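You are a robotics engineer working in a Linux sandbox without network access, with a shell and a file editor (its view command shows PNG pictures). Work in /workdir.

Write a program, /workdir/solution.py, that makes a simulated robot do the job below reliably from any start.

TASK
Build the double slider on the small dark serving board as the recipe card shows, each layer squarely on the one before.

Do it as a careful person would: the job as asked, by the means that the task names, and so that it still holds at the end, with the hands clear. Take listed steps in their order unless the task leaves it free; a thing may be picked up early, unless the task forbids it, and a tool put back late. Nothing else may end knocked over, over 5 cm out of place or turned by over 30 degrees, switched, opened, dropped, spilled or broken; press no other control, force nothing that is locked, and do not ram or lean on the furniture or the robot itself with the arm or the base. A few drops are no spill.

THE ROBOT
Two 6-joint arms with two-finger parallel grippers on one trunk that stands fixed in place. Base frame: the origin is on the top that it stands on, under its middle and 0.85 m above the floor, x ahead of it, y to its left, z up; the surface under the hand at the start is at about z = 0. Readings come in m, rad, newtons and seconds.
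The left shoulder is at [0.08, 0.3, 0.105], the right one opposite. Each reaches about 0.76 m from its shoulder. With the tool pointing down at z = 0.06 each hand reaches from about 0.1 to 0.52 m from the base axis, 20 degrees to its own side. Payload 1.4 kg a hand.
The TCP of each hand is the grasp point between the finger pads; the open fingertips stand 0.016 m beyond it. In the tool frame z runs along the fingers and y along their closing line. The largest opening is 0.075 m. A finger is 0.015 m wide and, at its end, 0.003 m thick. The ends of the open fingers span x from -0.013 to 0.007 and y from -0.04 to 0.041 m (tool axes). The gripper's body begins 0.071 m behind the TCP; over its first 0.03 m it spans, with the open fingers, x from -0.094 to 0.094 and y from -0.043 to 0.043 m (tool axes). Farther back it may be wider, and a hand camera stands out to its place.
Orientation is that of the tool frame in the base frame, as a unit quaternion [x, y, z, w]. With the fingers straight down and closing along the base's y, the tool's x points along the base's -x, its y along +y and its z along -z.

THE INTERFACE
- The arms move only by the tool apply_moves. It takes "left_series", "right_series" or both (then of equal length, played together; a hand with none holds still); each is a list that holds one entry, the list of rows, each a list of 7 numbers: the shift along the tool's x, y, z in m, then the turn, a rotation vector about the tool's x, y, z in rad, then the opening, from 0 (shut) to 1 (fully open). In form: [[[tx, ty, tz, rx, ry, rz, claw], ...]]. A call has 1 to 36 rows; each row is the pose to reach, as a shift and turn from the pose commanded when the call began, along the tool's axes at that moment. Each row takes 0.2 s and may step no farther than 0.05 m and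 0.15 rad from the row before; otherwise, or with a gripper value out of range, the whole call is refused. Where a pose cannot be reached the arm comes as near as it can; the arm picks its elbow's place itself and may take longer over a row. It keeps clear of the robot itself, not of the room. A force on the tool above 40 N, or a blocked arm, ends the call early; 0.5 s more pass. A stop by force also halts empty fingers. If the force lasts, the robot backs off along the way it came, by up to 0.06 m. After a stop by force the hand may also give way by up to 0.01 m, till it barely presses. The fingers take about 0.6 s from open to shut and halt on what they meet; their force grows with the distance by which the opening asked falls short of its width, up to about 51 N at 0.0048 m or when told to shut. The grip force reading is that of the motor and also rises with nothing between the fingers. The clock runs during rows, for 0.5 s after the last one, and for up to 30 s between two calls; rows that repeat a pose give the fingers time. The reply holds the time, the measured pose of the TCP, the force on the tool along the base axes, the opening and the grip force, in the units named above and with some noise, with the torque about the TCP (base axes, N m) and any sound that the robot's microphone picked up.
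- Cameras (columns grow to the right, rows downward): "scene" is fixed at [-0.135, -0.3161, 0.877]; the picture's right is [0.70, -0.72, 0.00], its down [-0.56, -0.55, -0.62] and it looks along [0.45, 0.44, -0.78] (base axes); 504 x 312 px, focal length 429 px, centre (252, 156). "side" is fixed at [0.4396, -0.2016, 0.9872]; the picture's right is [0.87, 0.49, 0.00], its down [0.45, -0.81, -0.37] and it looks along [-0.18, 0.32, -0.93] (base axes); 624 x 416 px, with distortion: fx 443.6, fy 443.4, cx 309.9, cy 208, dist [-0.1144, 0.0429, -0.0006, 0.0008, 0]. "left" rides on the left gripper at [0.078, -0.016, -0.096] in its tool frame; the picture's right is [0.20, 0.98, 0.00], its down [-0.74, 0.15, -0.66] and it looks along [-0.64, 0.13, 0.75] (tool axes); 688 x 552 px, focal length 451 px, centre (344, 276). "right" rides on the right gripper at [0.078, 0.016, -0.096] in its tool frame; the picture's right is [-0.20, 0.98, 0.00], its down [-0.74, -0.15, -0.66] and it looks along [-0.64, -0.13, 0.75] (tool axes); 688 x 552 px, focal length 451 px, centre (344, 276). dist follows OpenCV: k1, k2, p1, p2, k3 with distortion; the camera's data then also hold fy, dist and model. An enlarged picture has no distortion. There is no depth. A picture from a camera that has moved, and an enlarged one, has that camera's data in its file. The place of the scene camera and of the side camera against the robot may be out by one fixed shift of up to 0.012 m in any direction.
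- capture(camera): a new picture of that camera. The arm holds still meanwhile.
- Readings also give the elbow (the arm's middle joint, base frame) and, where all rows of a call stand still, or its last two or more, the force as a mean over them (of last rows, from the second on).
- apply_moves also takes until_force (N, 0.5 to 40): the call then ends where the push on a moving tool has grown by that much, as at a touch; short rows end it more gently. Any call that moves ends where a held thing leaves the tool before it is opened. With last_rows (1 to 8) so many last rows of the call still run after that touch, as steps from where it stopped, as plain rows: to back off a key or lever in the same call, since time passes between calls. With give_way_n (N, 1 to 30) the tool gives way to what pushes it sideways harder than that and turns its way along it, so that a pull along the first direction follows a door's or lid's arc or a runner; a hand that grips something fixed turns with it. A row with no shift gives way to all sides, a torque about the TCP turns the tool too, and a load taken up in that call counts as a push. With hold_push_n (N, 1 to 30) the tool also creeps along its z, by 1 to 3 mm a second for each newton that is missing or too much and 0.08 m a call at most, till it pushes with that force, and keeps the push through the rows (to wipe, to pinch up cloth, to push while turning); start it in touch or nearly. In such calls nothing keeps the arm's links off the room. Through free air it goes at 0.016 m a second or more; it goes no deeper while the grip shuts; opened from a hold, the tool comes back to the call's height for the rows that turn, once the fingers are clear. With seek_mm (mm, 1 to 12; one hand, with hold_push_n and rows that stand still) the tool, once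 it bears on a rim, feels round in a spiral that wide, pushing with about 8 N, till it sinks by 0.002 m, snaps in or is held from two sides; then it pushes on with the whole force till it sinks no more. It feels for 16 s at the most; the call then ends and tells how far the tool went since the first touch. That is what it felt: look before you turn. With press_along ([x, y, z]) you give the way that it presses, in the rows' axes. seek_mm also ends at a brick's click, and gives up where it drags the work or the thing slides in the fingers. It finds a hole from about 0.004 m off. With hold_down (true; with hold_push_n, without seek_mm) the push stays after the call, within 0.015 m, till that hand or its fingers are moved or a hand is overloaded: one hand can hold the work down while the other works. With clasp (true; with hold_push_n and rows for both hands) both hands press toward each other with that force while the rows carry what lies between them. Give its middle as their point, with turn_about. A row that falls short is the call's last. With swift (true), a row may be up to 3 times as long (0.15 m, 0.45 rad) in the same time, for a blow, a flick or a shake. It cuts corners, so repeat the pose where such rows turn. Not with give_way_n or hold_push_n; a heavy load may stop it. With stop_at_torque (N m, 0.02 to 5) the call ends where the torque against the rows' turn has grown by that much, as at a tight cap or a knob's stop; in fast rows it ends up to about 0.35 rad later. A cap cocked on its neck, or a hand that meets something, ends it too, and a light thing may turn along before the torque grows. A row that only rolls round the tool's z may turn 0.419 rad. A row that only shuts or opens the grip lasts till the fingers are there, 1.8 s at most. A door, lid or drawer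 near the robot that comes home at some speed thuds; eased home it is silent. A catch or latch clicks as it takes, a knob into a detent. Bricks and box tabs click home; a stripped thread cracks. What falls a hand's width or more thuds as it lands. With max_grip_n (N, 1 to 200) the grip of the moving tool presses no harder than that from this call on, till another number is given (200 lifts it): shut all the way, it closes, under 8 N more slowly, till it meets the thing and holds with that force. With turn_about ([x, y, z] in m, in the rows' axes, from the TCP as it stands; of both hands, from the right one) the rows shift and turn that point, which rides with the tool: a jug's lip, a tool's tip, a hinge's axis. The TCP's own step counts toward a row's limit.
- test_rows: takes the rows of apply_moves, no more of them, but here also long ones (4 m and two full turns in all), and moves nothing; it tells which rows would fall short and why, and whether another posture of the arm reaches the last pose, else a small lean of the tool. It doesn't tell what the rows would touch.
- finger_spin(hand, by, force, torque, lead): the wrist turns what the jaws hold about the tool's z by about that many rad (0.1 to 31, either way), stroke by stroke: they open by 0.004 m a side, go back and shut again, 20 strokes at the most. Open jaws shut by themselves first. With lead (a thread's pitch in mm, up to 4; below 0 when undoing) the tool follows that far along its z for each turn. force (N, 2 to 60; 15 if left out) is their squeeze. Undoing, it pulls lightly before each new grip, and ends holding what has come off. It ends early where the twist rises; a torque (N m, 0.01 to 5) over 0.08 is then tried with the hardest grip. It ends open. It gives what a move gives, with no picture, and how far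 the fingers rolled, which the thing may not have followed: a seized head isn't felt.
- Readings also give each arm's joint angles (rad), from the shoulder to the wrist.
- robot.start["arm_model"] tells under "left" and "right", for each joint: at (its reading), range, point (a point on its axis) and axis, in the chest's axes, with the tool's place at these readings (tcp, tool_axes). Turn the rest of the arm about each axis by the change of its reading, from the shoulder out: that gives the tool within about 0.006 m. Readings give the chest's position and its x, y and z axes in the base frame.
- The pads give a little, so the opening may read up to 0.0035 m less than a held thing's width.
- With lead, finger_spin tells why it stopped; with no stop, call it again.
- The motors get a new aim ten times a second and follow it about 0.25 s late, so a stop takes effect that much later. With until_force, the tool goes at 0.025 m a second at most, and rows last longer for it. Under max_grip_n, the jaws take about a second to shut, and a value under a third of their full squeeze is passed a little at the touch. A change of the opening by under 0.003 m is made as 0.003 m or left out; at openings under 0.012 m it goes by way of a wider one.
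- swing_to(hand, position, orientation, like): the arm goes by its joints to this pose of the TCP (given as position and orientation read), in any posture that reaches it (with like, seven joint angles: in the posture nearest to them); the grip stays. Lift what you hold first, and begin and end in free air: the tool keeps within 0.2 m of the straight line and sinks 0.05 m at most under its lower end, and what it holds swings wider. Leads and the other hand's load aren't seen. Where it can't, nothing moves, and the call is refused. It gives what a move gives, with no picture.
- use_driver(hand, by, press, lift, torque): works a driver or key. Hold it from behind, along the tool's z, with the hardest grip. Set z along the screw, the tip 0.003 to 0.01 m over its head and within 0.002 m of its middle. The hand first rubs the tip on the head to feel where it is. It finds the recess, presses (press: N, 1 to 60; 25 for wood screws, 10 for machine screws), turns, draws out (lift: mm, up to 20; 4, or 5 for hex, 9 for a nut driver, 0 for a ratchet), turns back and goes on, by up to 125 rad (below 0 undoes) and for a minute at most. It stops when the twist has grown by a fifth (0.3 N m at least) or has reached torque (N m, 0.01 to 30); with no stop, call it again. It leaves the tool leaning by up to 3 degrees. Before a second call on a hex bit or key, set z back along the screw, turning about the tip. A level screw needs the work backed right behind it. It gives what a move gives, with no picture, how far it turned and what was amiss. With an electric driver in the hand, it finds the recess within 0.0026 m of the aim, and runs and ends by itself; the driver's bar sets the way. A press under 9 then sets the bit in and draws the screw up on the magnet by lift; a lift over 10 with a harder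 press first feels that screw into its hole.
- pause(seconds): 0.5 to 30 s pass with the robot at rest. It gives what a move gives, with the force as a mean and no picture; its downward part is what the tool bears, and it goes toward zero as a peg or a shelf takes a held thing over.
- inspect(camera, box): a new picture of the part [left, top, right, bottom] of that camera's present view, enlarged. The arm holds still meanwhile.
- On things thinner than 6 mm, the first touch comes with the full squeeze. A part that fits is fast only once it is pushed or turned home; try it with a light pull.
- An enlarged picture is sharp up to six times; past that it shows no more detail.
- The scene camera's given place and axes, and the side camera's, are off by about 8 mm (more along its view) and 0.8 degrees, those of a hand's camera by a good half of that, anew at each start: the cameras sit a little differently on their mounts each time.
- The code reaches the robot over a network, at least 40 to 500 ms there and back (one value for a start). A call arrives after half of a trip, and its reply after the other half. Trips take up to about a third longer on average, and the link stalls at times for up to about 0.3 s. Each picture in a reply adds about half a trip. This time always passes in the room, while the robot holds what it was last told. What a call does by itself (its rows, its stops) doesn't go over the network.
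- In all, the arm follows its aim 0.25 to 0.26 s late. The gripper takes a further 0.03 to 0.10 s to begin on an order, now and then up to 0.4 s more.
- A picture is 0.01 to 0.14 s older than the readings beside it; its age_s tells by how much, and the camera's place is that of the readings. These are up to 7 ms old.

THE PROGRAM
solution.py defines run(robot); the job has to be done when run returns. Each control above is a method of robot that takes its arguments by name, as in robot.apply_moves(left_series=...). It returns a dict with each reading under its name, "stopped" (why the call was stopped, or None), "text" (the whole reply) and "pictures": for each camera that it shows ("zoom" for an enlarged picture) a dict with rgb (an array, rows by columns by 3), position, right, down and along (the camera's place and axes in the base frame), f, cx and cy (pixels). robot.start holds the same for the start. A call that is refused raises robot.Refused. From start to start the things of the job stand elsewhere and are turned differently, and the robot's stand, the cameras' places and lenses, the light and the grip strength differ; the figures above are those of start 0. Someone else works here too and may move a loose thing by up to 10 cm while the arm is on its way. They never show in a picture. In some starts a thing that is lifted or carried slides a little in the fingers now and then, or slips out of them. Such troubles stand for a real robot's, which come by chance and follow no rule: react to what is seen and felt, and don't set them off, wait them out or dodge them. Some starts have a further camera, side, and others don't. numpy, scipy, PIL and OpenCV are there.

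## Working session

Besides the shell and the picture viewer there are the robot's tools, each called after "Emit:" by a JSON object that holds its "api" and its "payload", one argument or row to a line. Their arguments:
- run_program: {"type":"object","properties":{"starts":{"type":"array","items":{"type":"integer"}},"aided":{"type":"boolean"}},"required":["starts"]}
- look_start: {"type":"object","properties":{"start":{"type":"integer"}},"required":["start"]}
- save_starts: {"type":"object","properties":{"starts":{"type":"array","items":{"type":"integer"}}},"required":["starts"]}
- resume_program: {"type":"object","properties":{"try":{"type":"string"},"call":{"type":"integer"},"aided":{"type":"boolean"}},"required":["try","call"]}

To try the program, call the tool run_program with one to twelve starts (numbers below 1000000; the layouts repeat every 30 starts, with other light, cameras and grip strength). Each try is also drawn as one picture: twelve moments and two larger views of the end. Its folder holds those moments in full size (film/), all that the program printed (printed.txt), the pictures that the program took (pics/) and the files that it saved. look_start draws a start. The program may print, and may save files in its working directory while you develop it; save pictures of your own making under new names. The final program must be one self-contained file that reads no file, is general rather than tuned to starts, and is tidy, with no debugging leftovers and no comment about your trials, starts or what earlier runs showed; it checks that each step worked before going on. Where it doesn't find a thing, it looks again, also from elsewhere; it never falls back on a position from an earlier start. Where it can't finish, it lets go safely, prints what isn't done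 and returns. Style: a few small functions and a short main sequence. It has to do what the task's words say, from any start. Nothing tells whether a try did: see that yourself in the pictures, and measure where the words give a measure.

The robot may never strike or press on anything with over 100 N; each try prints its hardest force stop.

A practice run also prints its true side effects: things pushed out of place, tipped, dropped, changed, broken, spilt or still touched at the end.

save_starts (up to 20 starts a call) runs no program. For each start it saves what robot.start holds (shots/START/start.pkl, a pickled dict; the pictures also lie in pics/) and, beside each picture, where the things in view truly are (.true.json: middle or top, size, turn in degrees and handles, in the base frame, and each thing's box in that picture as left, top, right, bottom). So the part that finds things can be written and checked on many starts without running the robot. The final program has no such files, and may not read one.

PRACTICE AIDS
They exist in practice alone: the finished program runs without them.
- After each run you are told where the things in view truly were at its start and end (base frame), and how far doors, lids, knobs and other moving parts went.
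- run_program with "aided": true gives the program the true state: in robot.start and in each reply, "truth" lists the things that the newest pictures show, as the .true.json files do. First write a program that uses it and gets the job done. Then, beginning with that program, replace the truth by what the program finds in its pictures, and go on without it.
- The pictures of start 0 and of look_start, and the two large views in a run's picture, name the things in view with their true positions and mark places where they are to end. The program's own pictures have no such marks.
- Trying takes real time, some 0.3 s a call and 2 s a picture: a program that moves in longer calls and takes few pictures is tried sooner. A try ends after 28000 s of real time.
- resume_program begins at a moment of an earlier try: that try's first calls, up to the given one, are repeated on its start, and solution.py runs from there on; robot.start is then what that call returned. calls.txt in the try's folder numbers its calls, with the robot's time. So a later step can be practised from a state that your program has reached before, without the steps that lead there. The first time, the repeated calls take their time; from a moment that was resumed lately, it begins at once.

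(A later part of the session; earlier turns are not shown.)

```bash
cd /workdir; cut -c1-420 runs/018_start6/notes.txt
```

```text
10 X 0 0 M- M- M- M- M- M- M- M- .- 
19 X 0 0.5 M- M- M- M- M- M- M- .- .- 
28 X 0 0.9 M- M- .- .- .- .- .- .- .+ 
37 X 0 1.25 M- M- M- M- .- .- .- .- .- 
46 X 0 1.57 M- M- M- M- .- .- .- .- .- 
55 X 0 1.95 M- M- M- M- M- M- .- .- .- 
64 X 0 -1.57 M- M- M- M- .- .+ .+ .+ .+ 
73 X -0.2 0 M- M- M- M- M- .- .- .- .+ 
82 X -0.2 0.5 M- M- M- M- M- .- .- .- .- 
91 X -0.2 0.9 M- M- .- .- .- .- .- .- .+ 
100 X -0.2 1.25 M- M- M- .- .- .- .- .- .- 
109 X -0.2 1.57 M- M- M- M- M- .- .- .- .- 
118 X -0.2 1.95 M- M- M- M- M- M- M- M- .- 
127 X -0.2 -1.57 M- M- M- M- .- .+ .+ .+ .+ 
136 X -0.4 0 M- M- .- .- .- .- .+ .+ .+ 
145 X -0.4 0.5 M- M- M- .- .- .- .- .+ .+ 
154 X -0.4 0.9 M- M- .- .- .- .- .- .+ .+ 
163 X -0.4 1.25 M- M- M- .- .- .- .- .- .- 
172 X -0.4 1.57 M- M- M- M- M- .- .- .- .- 
181 X -0.4 1.95 M- M- M- M- M- M- M- M- .- 
190 X -0.4 -1.57 M- M- M- .- .+ .+ .+ .+ .+ 
190 X right hand would fall short: row 2 (row 2: the arm would meet the robot's body; short by 0.071 m and 0.0 rad; no clear posture reaches the last pose from here; it does with the tool turned by [-0.489, 0.175, 0.0] rad about the base axes)
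190 X right hand would fall short: row 2 (row 2: the arm would meet the robot's body; short by 0.061 m and 0.0 rad; no clear posture reaches the last pose from here; it does with the tool turned by [-0.489, 0.175, 0.0] rad about the base axes)
190 X right hand would fall short: row 2 (row 2: the arm would meet the robot's body; short by 0.051 m and 0.0 rad; no clear posture reaches the last pose from here; it does with the tool turned by [-0.489, 0.175, 0.0] rad about the base axes)
190 X right hand would fall short: row 2 (row 2: the arm would meet the robot's body; short by 0.023 m and 0.0 rad; no clear posture reaches the last pose from here; it does with the tool turned by [-0.209, 0.436, 0.209] rad about the base axes)
190 X right hand would fall short: row 2 (row 2: the arm would meet the robot's body; short by 0.013 m and 0.0 rad; no clear posture reaches the last pose from here; it does with the tool turned by [-0.105, 0.209, 0.105] rad about the base axes)
```

```bash
cd /workdir/dev && ls && cat p1_shapes.py p2_arm.py
```

```text
arm0.py
b.sh
ba.pkl
ba.py
base.py
build.sh
col.py
cr.py
ds.py
e1.py
e2.py
e3.py
e4.py
e5.py
em.py
fing.pkl
fing.py
fr.py
kin.py
lag.py
lg.py
lo.py
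m.png
m1.png
m2.png
mont.py
p1_shapes.py
p2_arm.py
p3_see.py
p4_job.py
p4_v1.py
pv.py
rp.py
sh.py
show.py
shp.py
sil.py
spk.py
stats.py
t1.py
t2.py
t3.py
tt.py
tx.py
u.py
wrap.py
x1.py
x2.py
x3.py
x4.py
"""Builds the double slider on the serving board, one checked layer at a time.

The fixed cameras only tell where to look. Each hand camera is calibrated on its own fingers, and
every picture then refines both the arm's errors and the places of the things from their outlines.
"""
from collections import namedtuple
from itertools import product

import cv2
import numpy as np
from scipy.spatial.transform import Rotation

RECIPE = ("heel", "lettuce", "tomato", "patty", "cheddar", "patty", "cheddar", "crown")

# rings: the shape as rounded rectangles (height, half x, half y, corner radius), in metres
# hue, chroma: the range of its colour; rough: how far its outline may stray from that shape
# tips: height of the fingertips over its underside in a grip; grip: the opening that holds it
Kind = namedtuple("Kind", "rings hue chroma rough tips grip", defaults=(0, 0))


def disc(*profile):
    return [(z, radius, radius, radius) for z, radius in profile]


def plate(half, corner, thickness):
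    return [(0, half, half, corner), (thickness, half, half, corner)]


KINDS = {
    "tray": Kind([(.005, .082, .092, .009), (.0105, .085, .095, .012), (.012, .084, .094, .011)],
                 None, None, .0003),
    "board": Kind([(0, .063, .063, .003), (.002, .065, .065, .004), (.018, .065, .065, .004),
                   (.02, .063, .063, .003)], (15, 50), (.15, .65), .0003),
    "heel": Kind(disc((0, .026), (.004, .0277), (.0157, .0284)), (68, 102), (.1, .55), .0005, .004, .051),
    "crown": Kind(disc((.001, .028), (.0067, .0287), (.0154, .0257), (.023, .0174), (.026, .006)),
                  (48, 84), (.42, 1.3), .0005, .0025, .049),
    "patty": Kind(disc((0, .026), (.004, .0287), (.007, .0288), (.012, .026)),
                  (5, 45), (.12, .65), .0015, .0025, .051),
    "tomato": Kind(disc((0, .0267), (.008, .0267)), (0, 42), (.65, 3), .0005, -.001, .046),
    "cheddar": Kind(plate(.0267, .001, .002), (54, 88), (.55, 3), .0007, -.0045, .047),
    "lettuce": Kind(plate(.0322, .025, .002), (98, 135), (.3, 3), .0012, -.007, .058),
}
LIMP = ("cheddar", "lettuce")
ON_RIBS = LIMP + ("tomato",)
TRAY_FLOOR, TRAY_RIBS = .004, .012
GRIP_FORCE = 3.5


class GiveUp(Exception):
    """The job cannot be carried on."""


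def turn(yaw):
    c, s = np.cos(yaw), np.sin(yaw)
    return np.array([[c, -s, 0], [s, c, 0], [0, 0, 1]])


def wrap(angle):
    return (angle + np.pi) % (2 * np.pi) - np.pi


def surface_points(rings, count=48):
    angles = (np.arange(count) + .5) * 2 * np.pi / count
    c, s = np.cos(angles), np.sin(angles)
    return np.vstack([np.c_[np.sign(c) * (x - r) + r * c, np.sign(s) * (y - r) + r * s, np.full(count, z)]
                      for z, x, y, r in rings])


SURFACE = {name: surface_points(kind.rings) for name, kind in KINDS.items()}
HALF = {name: np.max(kind.rings, axis=0)[1:] for name, kind in KINDS.items()}
HEIGHT = {name: kind.rings[-1][0] for name, kind in KINDS.items()}


def distance_outside(name, points):
    """Signed distance of points, given in a thing's own axes, from its outline seen from above."""
    corner = HALF[name][2]
    over = np.abs(points[..., :2]) - HALF[name][:2] + corner
    return np.linalg.norm(np.maximum(over, 0), axis=-1) + np.minimum(over.max(-1), 0) - corner


class Belief:
    """Joint Gaussian estimate of the arms' errors and the things' places."""

    def __init__(self):
        self.mean, self.cov = np.zeros(0), np.zeros((0, 0))

    def add(self, count):
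        self.mean, self.cov = np.pad(self.mean, (0, count)), np.pad(self.cov, (0, count))
        return slice(len(self.mean) - count, len(self.mean))

    def reset(self, slot, values, sigma):
        self.mean[slot] = values
        self.cov[slot, :] = self.cov[:, slot] = 0
        self.loosen(slot, sigma)

    def loosen(self, slot, sigma):
        self.cov[slot, slot] += np.diag(np.square(sigma))

    def state(self):
        return self.mean.copy(), self.cov.copy()

    def restore(self, state):
        self.mean, self.cov = state[0].copy(), state[1].copy()


class Thing:
    """Something to track: x, y, z and yaw of its underside, relative to what carries it."""

    def __init__(self, belief, name):
        self.belief, self.name, self.slot = belief, name, belief.add(4)
        self.carrier, self.squeezed_to, self.ever_seen, self.lost = None, None, False, True
        belief.loosen(self.slot, [1] * 4)

    def frame(self, mean=None):
        mean = self.belief.mean if mean is None else mean
        origin, axes = self.carrier.frame(mean) if self.carrier else (np.zeros(3), np.eye(3))
        return origin + axes @ mean[self.slot][:3], axes @ turn(mean[self.slot][3])

    def put(self, position, yaw, sigma, carrier=None, squeezed_to=None):
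        origin, axes = carrier.frame() if carrier else (np.zeros(3), np.eye(3))
        self.carrier, self.squeezed_to, self.lost = carrier, squeezed_to, False
        local = [*(position - origin) @ axes, yaw - np.arctan2(axes[1, 0], axes[0, 0])]
        self.belief.reset(self.slot, local, sigma)

    def deformed(self, points):
        """Between the fingers a thing gets narrower, and a limp one arches up."""
        if not self.squeezed_to or self.name == "tomato":
            return points
        full = 2 * HALF[self.name][1]
        width = min(self.squeezed_to, full)
        arch = (self.name in LIMP) * 2 / np.pi * np.sqrt(width * (full - width))
        return points * [1, width / full, 1] + np.outer(arch * np.cos(np.pi * points[:, 1] / full), [0, 0, 1])

    def outside(self, points):
        origin, axes = self.frame()
        return distance_outside(self.name, (points - origin) @ axes)

    @property
    def position(self):
        return self.frame()[0]

    @property
    def yaw(self):
        return np.arctan2(*self.frame()[1][1::-1, 0])

    @property
    def top(self):
        return self.position[2] + HEIGHT[self.name]


# ---------------------------------------------------------------- arms

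JOINTS = [0, 1, 3, 4, 5, 6]
FULL_OPENING = .075
FINGERTIP = np.array([-.001, 0, .016])
HAND = np.array([(x, y, -.071) for x in (-.094, 0, .094) for y in (-.043, 0, .043)])
JOINT_PLAY = np.array([6, 18, 16, 11, 11, 9]) * 1e-3
JOINT_ERROR = np.array([12, 12, 18, 65, 30, 40]) * 1e-3

# the place between the fingertips, the way the hand faces and how far the fingers lean that way
Pose = namedtuple("Pose", "tip yaw lean")


def tool_axes(yaw, lean):
    return Rotation.from_euler("ZY", [yaw, -lean]).as_matrix() * [-1, 1, -1]


def shifted(pose, back=0.0, height=None):
    tip = pose.tip - back * turn(pose.yaw)[:, 0]
    return pose._replace(tip=tip if height is None else np.r_[tip[:2], height])


class Arm:
    """One arm: kinematics with estimated joint offsets, and moves that allow for joint friction."""

    def __init__(self, robot, side, belief):
        self.robot, self.side, self.belief = robot, side, belief
        model, chest = robot.start["arm_model"][side], np.array(robot.start["chest position"])
        self.home, self.limits, self.pivots, self.hinges = (
            np.array(model[key])[JOINTS] for key in ("at", "range", "point", "axis"))
        self.pivots, self.tcp = self.pivots + chest, np.array(model["tcp"]) + chest
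        self.hinges /= np.linalg.norm(self.hinges, axis=1)[:, None]
        self.axes = Rotation.from_matrix(np.transpose(model["tool_axes"])).as_matrix()
        self.slot, self.opening, self.level = belief.add(9), FULL_OPENING, np.eye(3)
        self.read(robot.start)
        self.aim, self.lead = self.joints, np.array([-JOINT_PLAY, JOINT_PLAY])
        self.blur(JOINT_ERROR, .004)

    def blur(self, joint_sigma, shift_sigma):
        """Makes the joint offsets and the place of the tool less certain."""
        spread = np.diag(np.r_[joint_sigma * np.ones(6), [shift_sigma] * 3])
        spread[6:, :6] = -self.chain(self.joints)[2][:3] * joint_sigma
        self.belief.cov[self.slot, self.slot] += spread @ spread.T

    def read(self, reply):
        axes = Rotation.from_quat(reply[self.side + "_orientation"]).as_matrix()
        coarse = np.array(reply[self.side + "_joint angles"])[JOINTS]
        self.joints = self.solve(np.array(reply[self.side + "_position"]), axes, coarse)
        self.width = reply[self.side + "_grip_width"]

    def chain(self, joints):
        """The TCP's position, axes and Jacobian at these joint angles."""
        shift, axes, pivots, hinges = np.zeros(3), np.eye(3), [], []
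        turns = Rotation.from_rotvec(self.hinges * (joints - self.home)[:, None]).as_matrix()
        for pivot, hinge, step in zip(self.pivots, self.hinges, turns):
            pivots.append(axes @ pivot + shift)
            hinges.append(axes @ hinge)
            shift, axes = pivots[-1] - axes @ step @ pivot, axes @ step
        tcp = axes @ self.tcp + shift
        return tcp, axes @ self.axes, np.hstack([np.cross(hinges, tcp - pivots), hinges]).T

    def solve(self, tcp, axes, joints):
        for _ in range(25):
            now, now_axes, jacobian = self.chain(joints)
            error = np.r_[tcp - now, Rotation.from_matrix(axes @ now_axes.T).as_rotvec()]
            if np.abs(error).max() < 2e-5:
                break
            step = np.linalg.solve(jacobian.T @ jacobian + 1e-5 * np.eye(6), jacobian.T @ error)
            joints = joints + step / max(1, np.abs(step).max() / .4)
        return joints

    def tool(self, mean=None):
        """Where the TCP truly is, and its axes."""
        error = (self.belief.mean if mean is None else mean)[self.slot]
        tcp, axes, _ = self.chain(self.joints + error[:6])
        return tcp + error[6:], axes

    def frame(self, mean=None):
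        """Axes at the fingertips that were level when the hand last gripped."""
        tcp, axes = self.tool(mean)
        return tcp + axes @ FINGERTIP, axes @ self.level

    @property
    def pose(self):
        tcp, axes = self.tool()
        yaw = np.arctan2(-axes[0, 1], axes[1, 1])
        return Pose(tcp + axes @ FINGERTIP, yaw, np.arcsin(axes[:, 2] @ turn(yaw)[:, 0]))

    def bearing(self, point):
        return np.arctan2(*(point - self.pivots[0])[1::-1])

    def joints_for(self, pose, near):
        error, axes = self.belief.mean[self.slot], tool_axes(pose.yaw, pose.lean)
        return self.solve(pose.tip - axes @ FINGERTIP - error[6:], axes, near + error[:6]) - error[:6]

    def reaches(self, pose, margin=.08):
        """Within the joints' ranges, and with the hand clear of the trunk and the arms' bases."""
        hand = pose.tip + (HAND - FINGERTIP) @ tool_axes(pose.yaw, pose.lean).T
        posts = np.array([(0, 0), self.pivots[0, :2], self.pivots[0, :2] * [1, -1]])
        if np.linalg.norm(hand[:, None, :2] - posts, axis=-1).min() < .09:
            return False
        bearing = self.bearing(pose.tip)
        joints = self.joints_for(pose, self.home + [-bearing, 0, 0, 0, 0, wrap(pose.yaw - bearing)])
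        return np.all(np.abs(joints - self.limits.mean(1)) < np.ptp(self.limits, axis=1) / 2 - margin) \
            and joints[2] < 2.75

    def track(self, poses, stride):
        """Joint angles along eased straight lines through the poses."""
        path, start = [self.joints], self.pose
        for end in poses:
            swing = wrap(self.bearing(end.tip) - self.bearing(start.tip))
            swing += wrap(end.yaw - self.bearing(end.tip)) - wrap(start.yaw - self.bearing(start.tip))
            count = max(np.linalg.norm(end.tip - start.tip) / stride, abs(swing) / .07,
                        abs(end.lean - start.lean) / .05)
            for t in (1 - np.cos(np.linspace(0, np.pi, int(count) + 2)[1:])) / 2:
                pose = Pose(start.tip + t * (end.tip - start.tip), start.yaw + t * swing,
                            start.lean + t * (end.lean - start.lean))
                path.append(np.clip(self.joints_for(pose, path[-1]), *(self.limits + [.03, -.03]).T))
            start = end
        return path[1:]

    def send(self, aims, opening, **options):
        """Plays joint aims as rows, split up where they would be too long. Tells why it stopped."""
        steps, self.opening = [], opening
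        for before, aim in zip([self.aim] + aims, aims):
            motion = self.chain(before)[2] @ (aim - before)
            parts = int(max(np.linalg.norm(motion[:3]) / .045, np.linalg.norm(motion[3:]) / .135)) + 1
            steps += list(np.linspace(before, aim, parts + 1)[1:])
        for first in range(0, len(steps), 36):
            origin, axes, _ = self.chain(self.aim)
            rows = []
            for self.aim in steps[first:first + 36]:
                tcp, goal, _ = self.chain(self.aim)
                rows.append([*(tcp - origin) @ axes, *Rotation.from_matrix(axes.T @ goal).as_rotvec(),
                             opening / FULL_OPENING])
            reply = self.robot.apply_moves(**{self.side + "_series": [np.array(rows).tolist()]}, **options)
            self.read(reply)
            if reply["stopped"]:
                self.aim = self.joints
                return reply["stopped"]
            if "out of reach" in reply["text"]:
                self.aim = self.joints + np.clip(self.aim - self.joints, *self.lead)
                return "out of reach"
        return None

    def move(self, *poses, stride=.022, opening=None):
        """Leads each joint by what its friction holds back, and learns that lead as it goes."""
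        at, lead, way, aims = self.joints, self.aim - self.joints, np.zeros(6), []
        for joints in self.track(poses, stride):
            moving = np.abs(joints - at) > .0012
            way = np.where(moving, np.sign(joints - at), way)
            lead = np.where(moving, np.where(way > 0, self.lead[1], self.lead[0]), lead)
            at = np.where(moving, joints, at)
            aims.append(at + lead)
        opening = self.opening if opening is None else opening
        stopped = self.send(aims + aims[-1:] * 3, opening)
        if not stopped:
            missed = np.clip(at - self.joints, -.006, .006)
            self.lead += .3 * missed * np.array([way < 0, way > 0])
        return stopped

    def settle(self, pose, **options):
        for _ in range(3):
            stopped = self.move(pose, **options)
            if stopped or np.linalg.norm(self.pose.tip - pose.tip) < .0017:
                break
        return stopped

    def fingers(self, opening):
        """Gently sets the opening, and waits until the fingers have come to rest."""
        for _ in range(4):
            before = self.width
            self.send([self.aim] * 3, opening, max_grip_n=GRIP_FORCE)
            if min(abs(self.width - before) / .0006, abs(self.width - opening) / .0015) < 1:
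                break
```

```bash
cd /workdir/dev && cat p3_see.py
```

```text
# ---------------------------------------------------------------- pictures

# the side view of a finger in the tool's axes; y counts outward from its inner face
FINGER = np.array([(-.0432, 0, -.035), (-.0263, 0, -.01), (-.0065, 0, .016), (.0055, 0, .016),
                   (.0055, .0028, .016), (.006, .0058, -.004), (.0072, .0094, -.02), (.007, .0184, -.04)])
FINGER_ROOT = np.array([(.012, 0, -.065), (.012, .04, -.06), (-.05, 0, -.06)])
GRIPPER_ROW = 455
CAMERA_MOUNT = {"left": ((.0783, -.0164, -.0967), (-.5999, -.4882, 1.3035)),
                "right": ((.0782, .0162, -.0961), (-.515, -.6331, 1.6895))}
CELL = .002
TABLE = np.stack(np.meshgrid(np.arange(-.06, .68, CELL), np.arange(-.6, .6, CELL), indexing="ij"), -1)


def ramp(value, low, high):
    return np.clip((value - low) / (high - low), 0, 1)


def smooth(image, sigma):
    return cv2.GaussianBlur(image, (0, 0), sigma)


def sample(image, pixels, border=cv2.BORDER_REPLICATE):
    pixels = np.clip(pixels, -1e4, 1e4).astype(np.float32)
    return cv2.remap(image, pixels[..., 0], pixels[..., 1], cv2.INTER_LINEAR, borderMode=border)


def blank_out(mask, pixels, margin):
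    hull = cv2.convexHull(np.clip(pixels, -1e4, 1e4).astype(np.int32))
    cv2.fillConvexPoly(mask, hull, 0)
    cv2.polylines(mask, [hull], True, 0, 2 * margin)


def given_camera(picture):
    axes = np.transpose([picture[key] for key in ("right", "down", "along")])
    return np.array(picture["position"]), Rotation.from_matrix(axes).as_matrix()


class View:
    """A picture with its camera. Hue and chroma come from channel ratios, which shade hardly changes."""

    def __init__(self, picture, hand=None):
        self.rgb, self.hand, self.given = smooth(picture["rgb"].astype(np.float32), .8), hand, given_camera(picture)
        self.focal = np.array([picture["f"], picture.get("fy", picture["f"])])
        self.centre = np.array([picture["cx"], picture["cy"]]) - .5
        self.distortion, self.reach = picture.get("dist"), .46 if hand else 3
        log = np.log(self.rgb + 8)
        red, yellow = log[..., 0] - log[..., 1], log[..., 1] - log[..., 2]
        self.hue, self.chroma, self.light = np.degrees(np.arctan2(yellow, red)), np.hypot(red, yellow), log.mean(-1)
        self.free = np.pad(np.ones(np.subtract(self.light.shape, 8), np.uint8), 4)
        self.off_board, self.maps = np.ones_like(self.free), {}

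    def camera(self, mean=None):
        if not self.hand:
            return self.given
        (tcp, axes), (offset, turned) = self.hand.arm.tool(mean), self.hand.mount
        return tcp + axes @ offset, axes @ turned

    def project(self, points, camera):
        local = (points - camera[0]) @ camera[1]
        ray = local[..., :2] / np.maximum(local[..., 2:], 1e-3)
        if self.distortion is not None:
            square = np.minimum(np.square(ray).sum(-1, keepdims=True), 1.5)
            ray = ray * (1 + self.distortion[0] * square + self.distortion[1] * square ** 2)
        return ray * self.focal + self.centre

    def speckle(self):
        xx, yy, xy = (cv2.Sobel(smooth(np.log(self.rgb.mean(-1) + 20), 3), -1, *order)
                      for order in ((2, 0), (0, 2), (1, 1)))
        return ramp(smooth(np.abs(np.abs(xx + yy) / 2 - np.hypot((xx - yy) / 2, xy)), 4), .0014, .0028)

    def likeness(self, name):
        """How much each pixel looks like the thing. On the board only its speckle tells a patty."""
        if name not in self.maps:
            if name == "tray":
                self.maps[name] = .9 * self.light - self.chroma
            elif name == "speckle":
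                self.maps[name] = self.speckle()
            else:
                (first, last), (low, high) = KINDS[name].hue, KINDS[name].chroma
                self.maps[name] = ramp(np.minimum(self.hue - first, last - self.hue), -5, 5) \
                    * ramp(self.chroma, .6 * low, 1.4 * low) * ramp(self.chroma, 1.15 * high, .85 * high)
        if name == "patty" and not self.off_board.all():
            return self.maps[name] * np.maximum(self.off_board, self.likeness("speckle"))
        return self.maps[name]


class HandCamera:
    """A hand camera. It learns where it sits from the outlines of the fingers in its first pictures."""

    def __init__(self, arm):
        self.arm, self.finger_views = arm, []
        offset, turned = CAMERA_MOUNT[arm.side]
        self.nominal = self.mount = np.array(offset), Rotation.from_rotvec(turned).as_matrix()
        self.last_place, axes, _ = arm.chain(arm.joints)
        position, given_axes = given_camera(arm.robot.start["pictures"][arm.side])
        self.tool_in_camera = (self.last_place - position) @ given_axes, given_axes.T @ axes

    def capture(self, empty):
        arm = self.arm
        view = View(arm.robot.capture(camera=arm.side)["pictures"][arm.side], self)
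        place = view.given[0] + view.given[1] @ self.tool_in_camera[0]
        arm.joints = arm.solve(place, view.given[1] @ self.tool_in_camera[1], arm.joints)
        share = min(1, .3 + np.linalg.norm(place - self.last_place) / .15)
        arm.blur(.004 * share, .0012 * share)
        self.last_place = place
        if empty and len(self.finger_views) < 5:
            self.finger_views.append((view, arm.width))
            before, self.mount = self.mount, self.find_mount()
            arm.blur(0, np.linalg.norm(self.mount[0] - before[0]))
        finger = np.vstack([FINGER, FINGER_ROOT]) + [0, arm.width / 2, 0]
        for side in (1, -1):
            blank_out(view.free, view.project(finger * [1, side, 1], self.mount), 6)
        view.free[GRIPPER_ROW:] = 0
        return view

    def find_mount(self):
        offset, turned = self.nominal
        along = np.tile(np.diff(FINGER, axis=0), (6, 1))
        edge = np.tile(FINGER[:-1], (6, 1)) + along * np.linspace(.1, .9, 6).repeat(len(FINGER) - 1)[:, None]
        for span, count, blur in ((.013, 27, 2.), (.0015, 13, 1.), (.0003, 7, .8)):
            steps = np.linspace(-span, span, count)
            trials, score = offset + np.stack(np.meshgrid(steps, steps, steps), -1).reshape(-1, 1, 3), 0
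            for (view, width), side in product(self.finger_views, ([1, 1, 1], [1, -1, 1])):
                image = smooth(np.sqrt(view.rgb + 4), blur)
                points, ahead = ((p + [0, width / 2, 0]) * side for p in (edge, edge + .01 * along))
                normal = (view.project(ahead, self.nominal) - view.project(points, self.nominal))[:, ::-1]
                normal *= [blur, -blur] / np.linalg.norm(normal, axis=1)[:, None]
                pixels = view.project(points, (trials, turned))
                contrast = np.abs(sample(image, pixels + normal) - sample(image, pixels - normal)).mean(-1)
                score = score + np.tanh(contrast / .7).sum(1)
            offset = trials[np.argmax(score), 0]
        return offset, turned


def silhouette(view, thing, camera):
    """Evenly spaced points of the thing's outline in the view: own axes, pixels and outward normals."""
    origin, axes = thing.frame()
    points = SURFACE[thing.name]
    pixels = view.project(origin + points @ axes.T, camera)
    hull = cv2.convexHull(pixels.astype(np.float32), returnPoints=False)[:, 0]
    hull = np.r_[hull, hull[0]]
    length = np.r_[0, np.cumsum(np.linalg.norm(np.diff(pixels[hull], axis=0), axis=1))]
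    stops = np.linspace(0, length[-1], int(np.clip(length[-1] / 7, 24, 160)), endpoint=False)
    points = thing.deformed(np.stack([np.interp(stops, length, points[hull, k]) for k in range(3)], 1))
    pixels = view.project(origin + points @ axes.T, camera)
    tangent = np.roll(pixels, -1, 0) - np.roll(pixels, 1, 0)
    return points, pixels, tangent[:, ::-1] * [1, -1] / (np.linalg.norm(tangent, axis=1)[:, None] + 1e-9)


def in_front(view, thing, camera):
    origin, axes = thing.frame()
    depth = (origin + SURFACE[thing.name] @ axes.T - camera[0]) @ camera[1][:, 2]
    return depth.min() > .02 and np.linalg.norm(origin - camera[0]) < view.reach


def find_edges(view, name, pixels, normals, reach):
    """Searches along each normal for the place where the thing's colour ends."""
    steps = np.arange(-reach - 4, reach + 5)
    lines = pixels[:, None] + normals[:, None] * steps[:, None]
    rgb, like = sample(view.rgb, lines), sample(view.likeness(name), lines)
    if name == "heel":
        like = np.minimum(1, like + sample(view.likeness("crown"), lines))
    drop = np.clip((like[:, :-8] + like[:, 1:-7] - like[:, 7:-1] - like[:, 8:]) / 2, 0, 1)
    slope = np.linalg.norm(rgb[:, 2:] - rgb[:, :-2], axis=-1)
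    rows, best = np.arange(len(rgb)), np.argmax(drop * np.sqrt(slope[:, 3:-3]), axis=1)
    before, peak, after = (slope[rows, best + k] for k in (2, 3, 4))
    fine = np.clip(.5 * (before - after) / np.minimum(before - 2 * peak + after, -1e-6), -1, 1)
    return drop[rows, best] > .3, steps[best + 4] + fine


Trace = namedtuple("Trace", "thing points pixels normals noise shown")
# the share of the visible outline that has an edge, and the share of the outline that is visible
Support = namedtuple("Support", "fit cover", defaults=(0, 0))


def trace(view, things, wanted, reach):
    """The edges found around the visible part of each wanted thing's outline."""
    camera, free, traces = view.camera(), view.free.copy(), []
    for thing in sorted(things, key=lambda t: (not t.squeezed_to, -t.top)):
        if not in_front(view, thing, camera):
            continue
        points, pixels, normals = silhouette(view, thing, camera)
        shown = sample(free, pixels[None], cv2.BORDER_CONSTANT)[0] > 0
        blank_out(free, pixels, 6)
        if thing in wanted and shown.sum() >= 8:
            found, gap = find_edges(view, thing.name, pixels[shown], normals[shown], reach)
            edges = pixels[shown] + normals[shown] * gap[:, None]
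            rough = max(KINDS[thing.name].rough, .0012 if thing.squeezed_to else 0)
            noise = max(1., rough * view.focal[0] / np.linalg.norm(thing.position - camera[0]))
            traces.append(Trace(thing, points[shown][found], edges[found], normals[shown][found], noise, shown))
    return traces


def misfits(view, traces, mean):
    camera, gaps = view.camera(mean), []
    for t in traces:
        origin, axes = t.thing.frame(mean)
        gaps.append(((view.project(origin + t.points @ axes.T, camera) - t.pixels) * t.normals).sum(1))
    return gaps


def align(view, belief, things, wanted):
    """Fits the arm's errors and the wanted things' places to the picture; gives each thing's Support."""
    prior, weight = belief.mean.copy(), np.linalg.inv(belief.cov)
    for reach in (36, 24, 14, 9, 7):
        traces = trace(view, things, wanted, reach)
        if not traces:
            belief.mean = prior
            return {}
        owners = {view.hand.arm} | {owner for t in traces for owner in (t.thing, t.thing.carrier) if owner}
        noise = np.concatenate([np.full(len(t.points), t.noise) for t in traces])
        gaps = np.concatenate(misfits(view, traces, belief.mean))
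        jacobian, step = np.zeros((len(gaps), len(prior))), np.zeros(len(prior))
        for k in np.concatenate([np.r_[owner.slot] for owner in owners]):
            nudged = belief.mean + 1e-6 * (np.arange(len(prior)) == k)
            jacobian[:, k] = (np.concatenate(misfits(view, traces, nudged)) - gaps) / 1e-6
        for scale in (reach / 2, reach / 4, reach / 7):
            trust = 1 / (1 + np.square((gaps + jacobian @ step) / np.maximum(scale, noise))) / np.square(2.5 * noise)
            hessian = weight + jacobian.T @ (jacobian * trust[:, None])
            step = -np.linalg.solve(hessian, weight @ (belief.mean - prior) + jacobian.T @ (trust * gaps))
        belief.mean = belief.mean + step
    belief.cov = np.linalg.inv(hessian)
    return {t.thing: Support((np.abs(gaps) < 1.2 + 1.5 * t.noise).sum() / t.shown.sum(), t.shown.mean())
            for t, gaps in zip(traces, misfits(view, traces, belief.mean))}


Candidate = namedtuple("Candidate", "score name position yaw")


def candidates(view, name, height, free):
    """Places at that height where the picture, seen from above, has the thing's colour in its shape."""
    camera, rise = view.camera(), HEIGHT[name] * (.5 if name == "crown" else .8)
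    near = np.abs(TABLE - camera[0][:2]) < view.reach
    plane = TABLE[near[:, 0, 0]][:, near[0, :, 1]]
    plane = np.dstack([plane, np.full(plane.shape[:2], height + rise)])
    pixels = view.project(plane, camera)
    valid = sample(free.astype(np.float32), pixels, cv2.BORDER_CONSTANT)
    valid *= np.linalg.norm(plane - camera[0], axis=-1) < view.reach
    like = sample(smooth(view.likeness(name), 1), pixels) * valid
    span = int(np.hypot(*HALF[name][:2]) / CELL) + 8
    cells = np.stack(np.meshgrid(*[np.arange(-span, span + 1) * CELL] * 2, [0], indexing="ij"), -1)[:, :, 0]
    found = []
    for yaw in np.radians(np.arange(0, {"tray": 180, "board": 90, "cheddar": 90, "lettuce": 90}.get(name, 1), 9)):
        distance, means, cover = distance_outside(name, cells @ turn(yaw)), [], 1
        for band in ((distance > -.03) & (distance < -.001), (distance > .003) & (distance < .012)):
            seen, total = (cv2.filter2D(image, -1, band / band.sum(), borderType=0) for image in (valid, like))
            means, cover = means + [total / (seen + .01)], np.minimum(cover, seen)
        score = (means[0] - means[1]) * ramp(cover, .1, .7)
        peaks = np.argwhere((score > .35) & (score == cv2.dilate(score, np.ones((21, 21)))))
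        found += [Candidate(score[i, j], name, plane[i, j] - [0, 0, rise], yaw) for i, j in peaks]
    return found


def distinct(found, spacing):
    """The best candidates, without those that repeat a better one."""
    kept = []
    for new in sorted(found, key=lambda c: -c.score):
        if not any(np.linalg.norm(new.position - old.position) < spacing
                   and (new.name != "tray" or np.cos(2 * (new.yaw - old.yaw)) > -.7) for old in kept):
            kept.append(new)
    return kept
```

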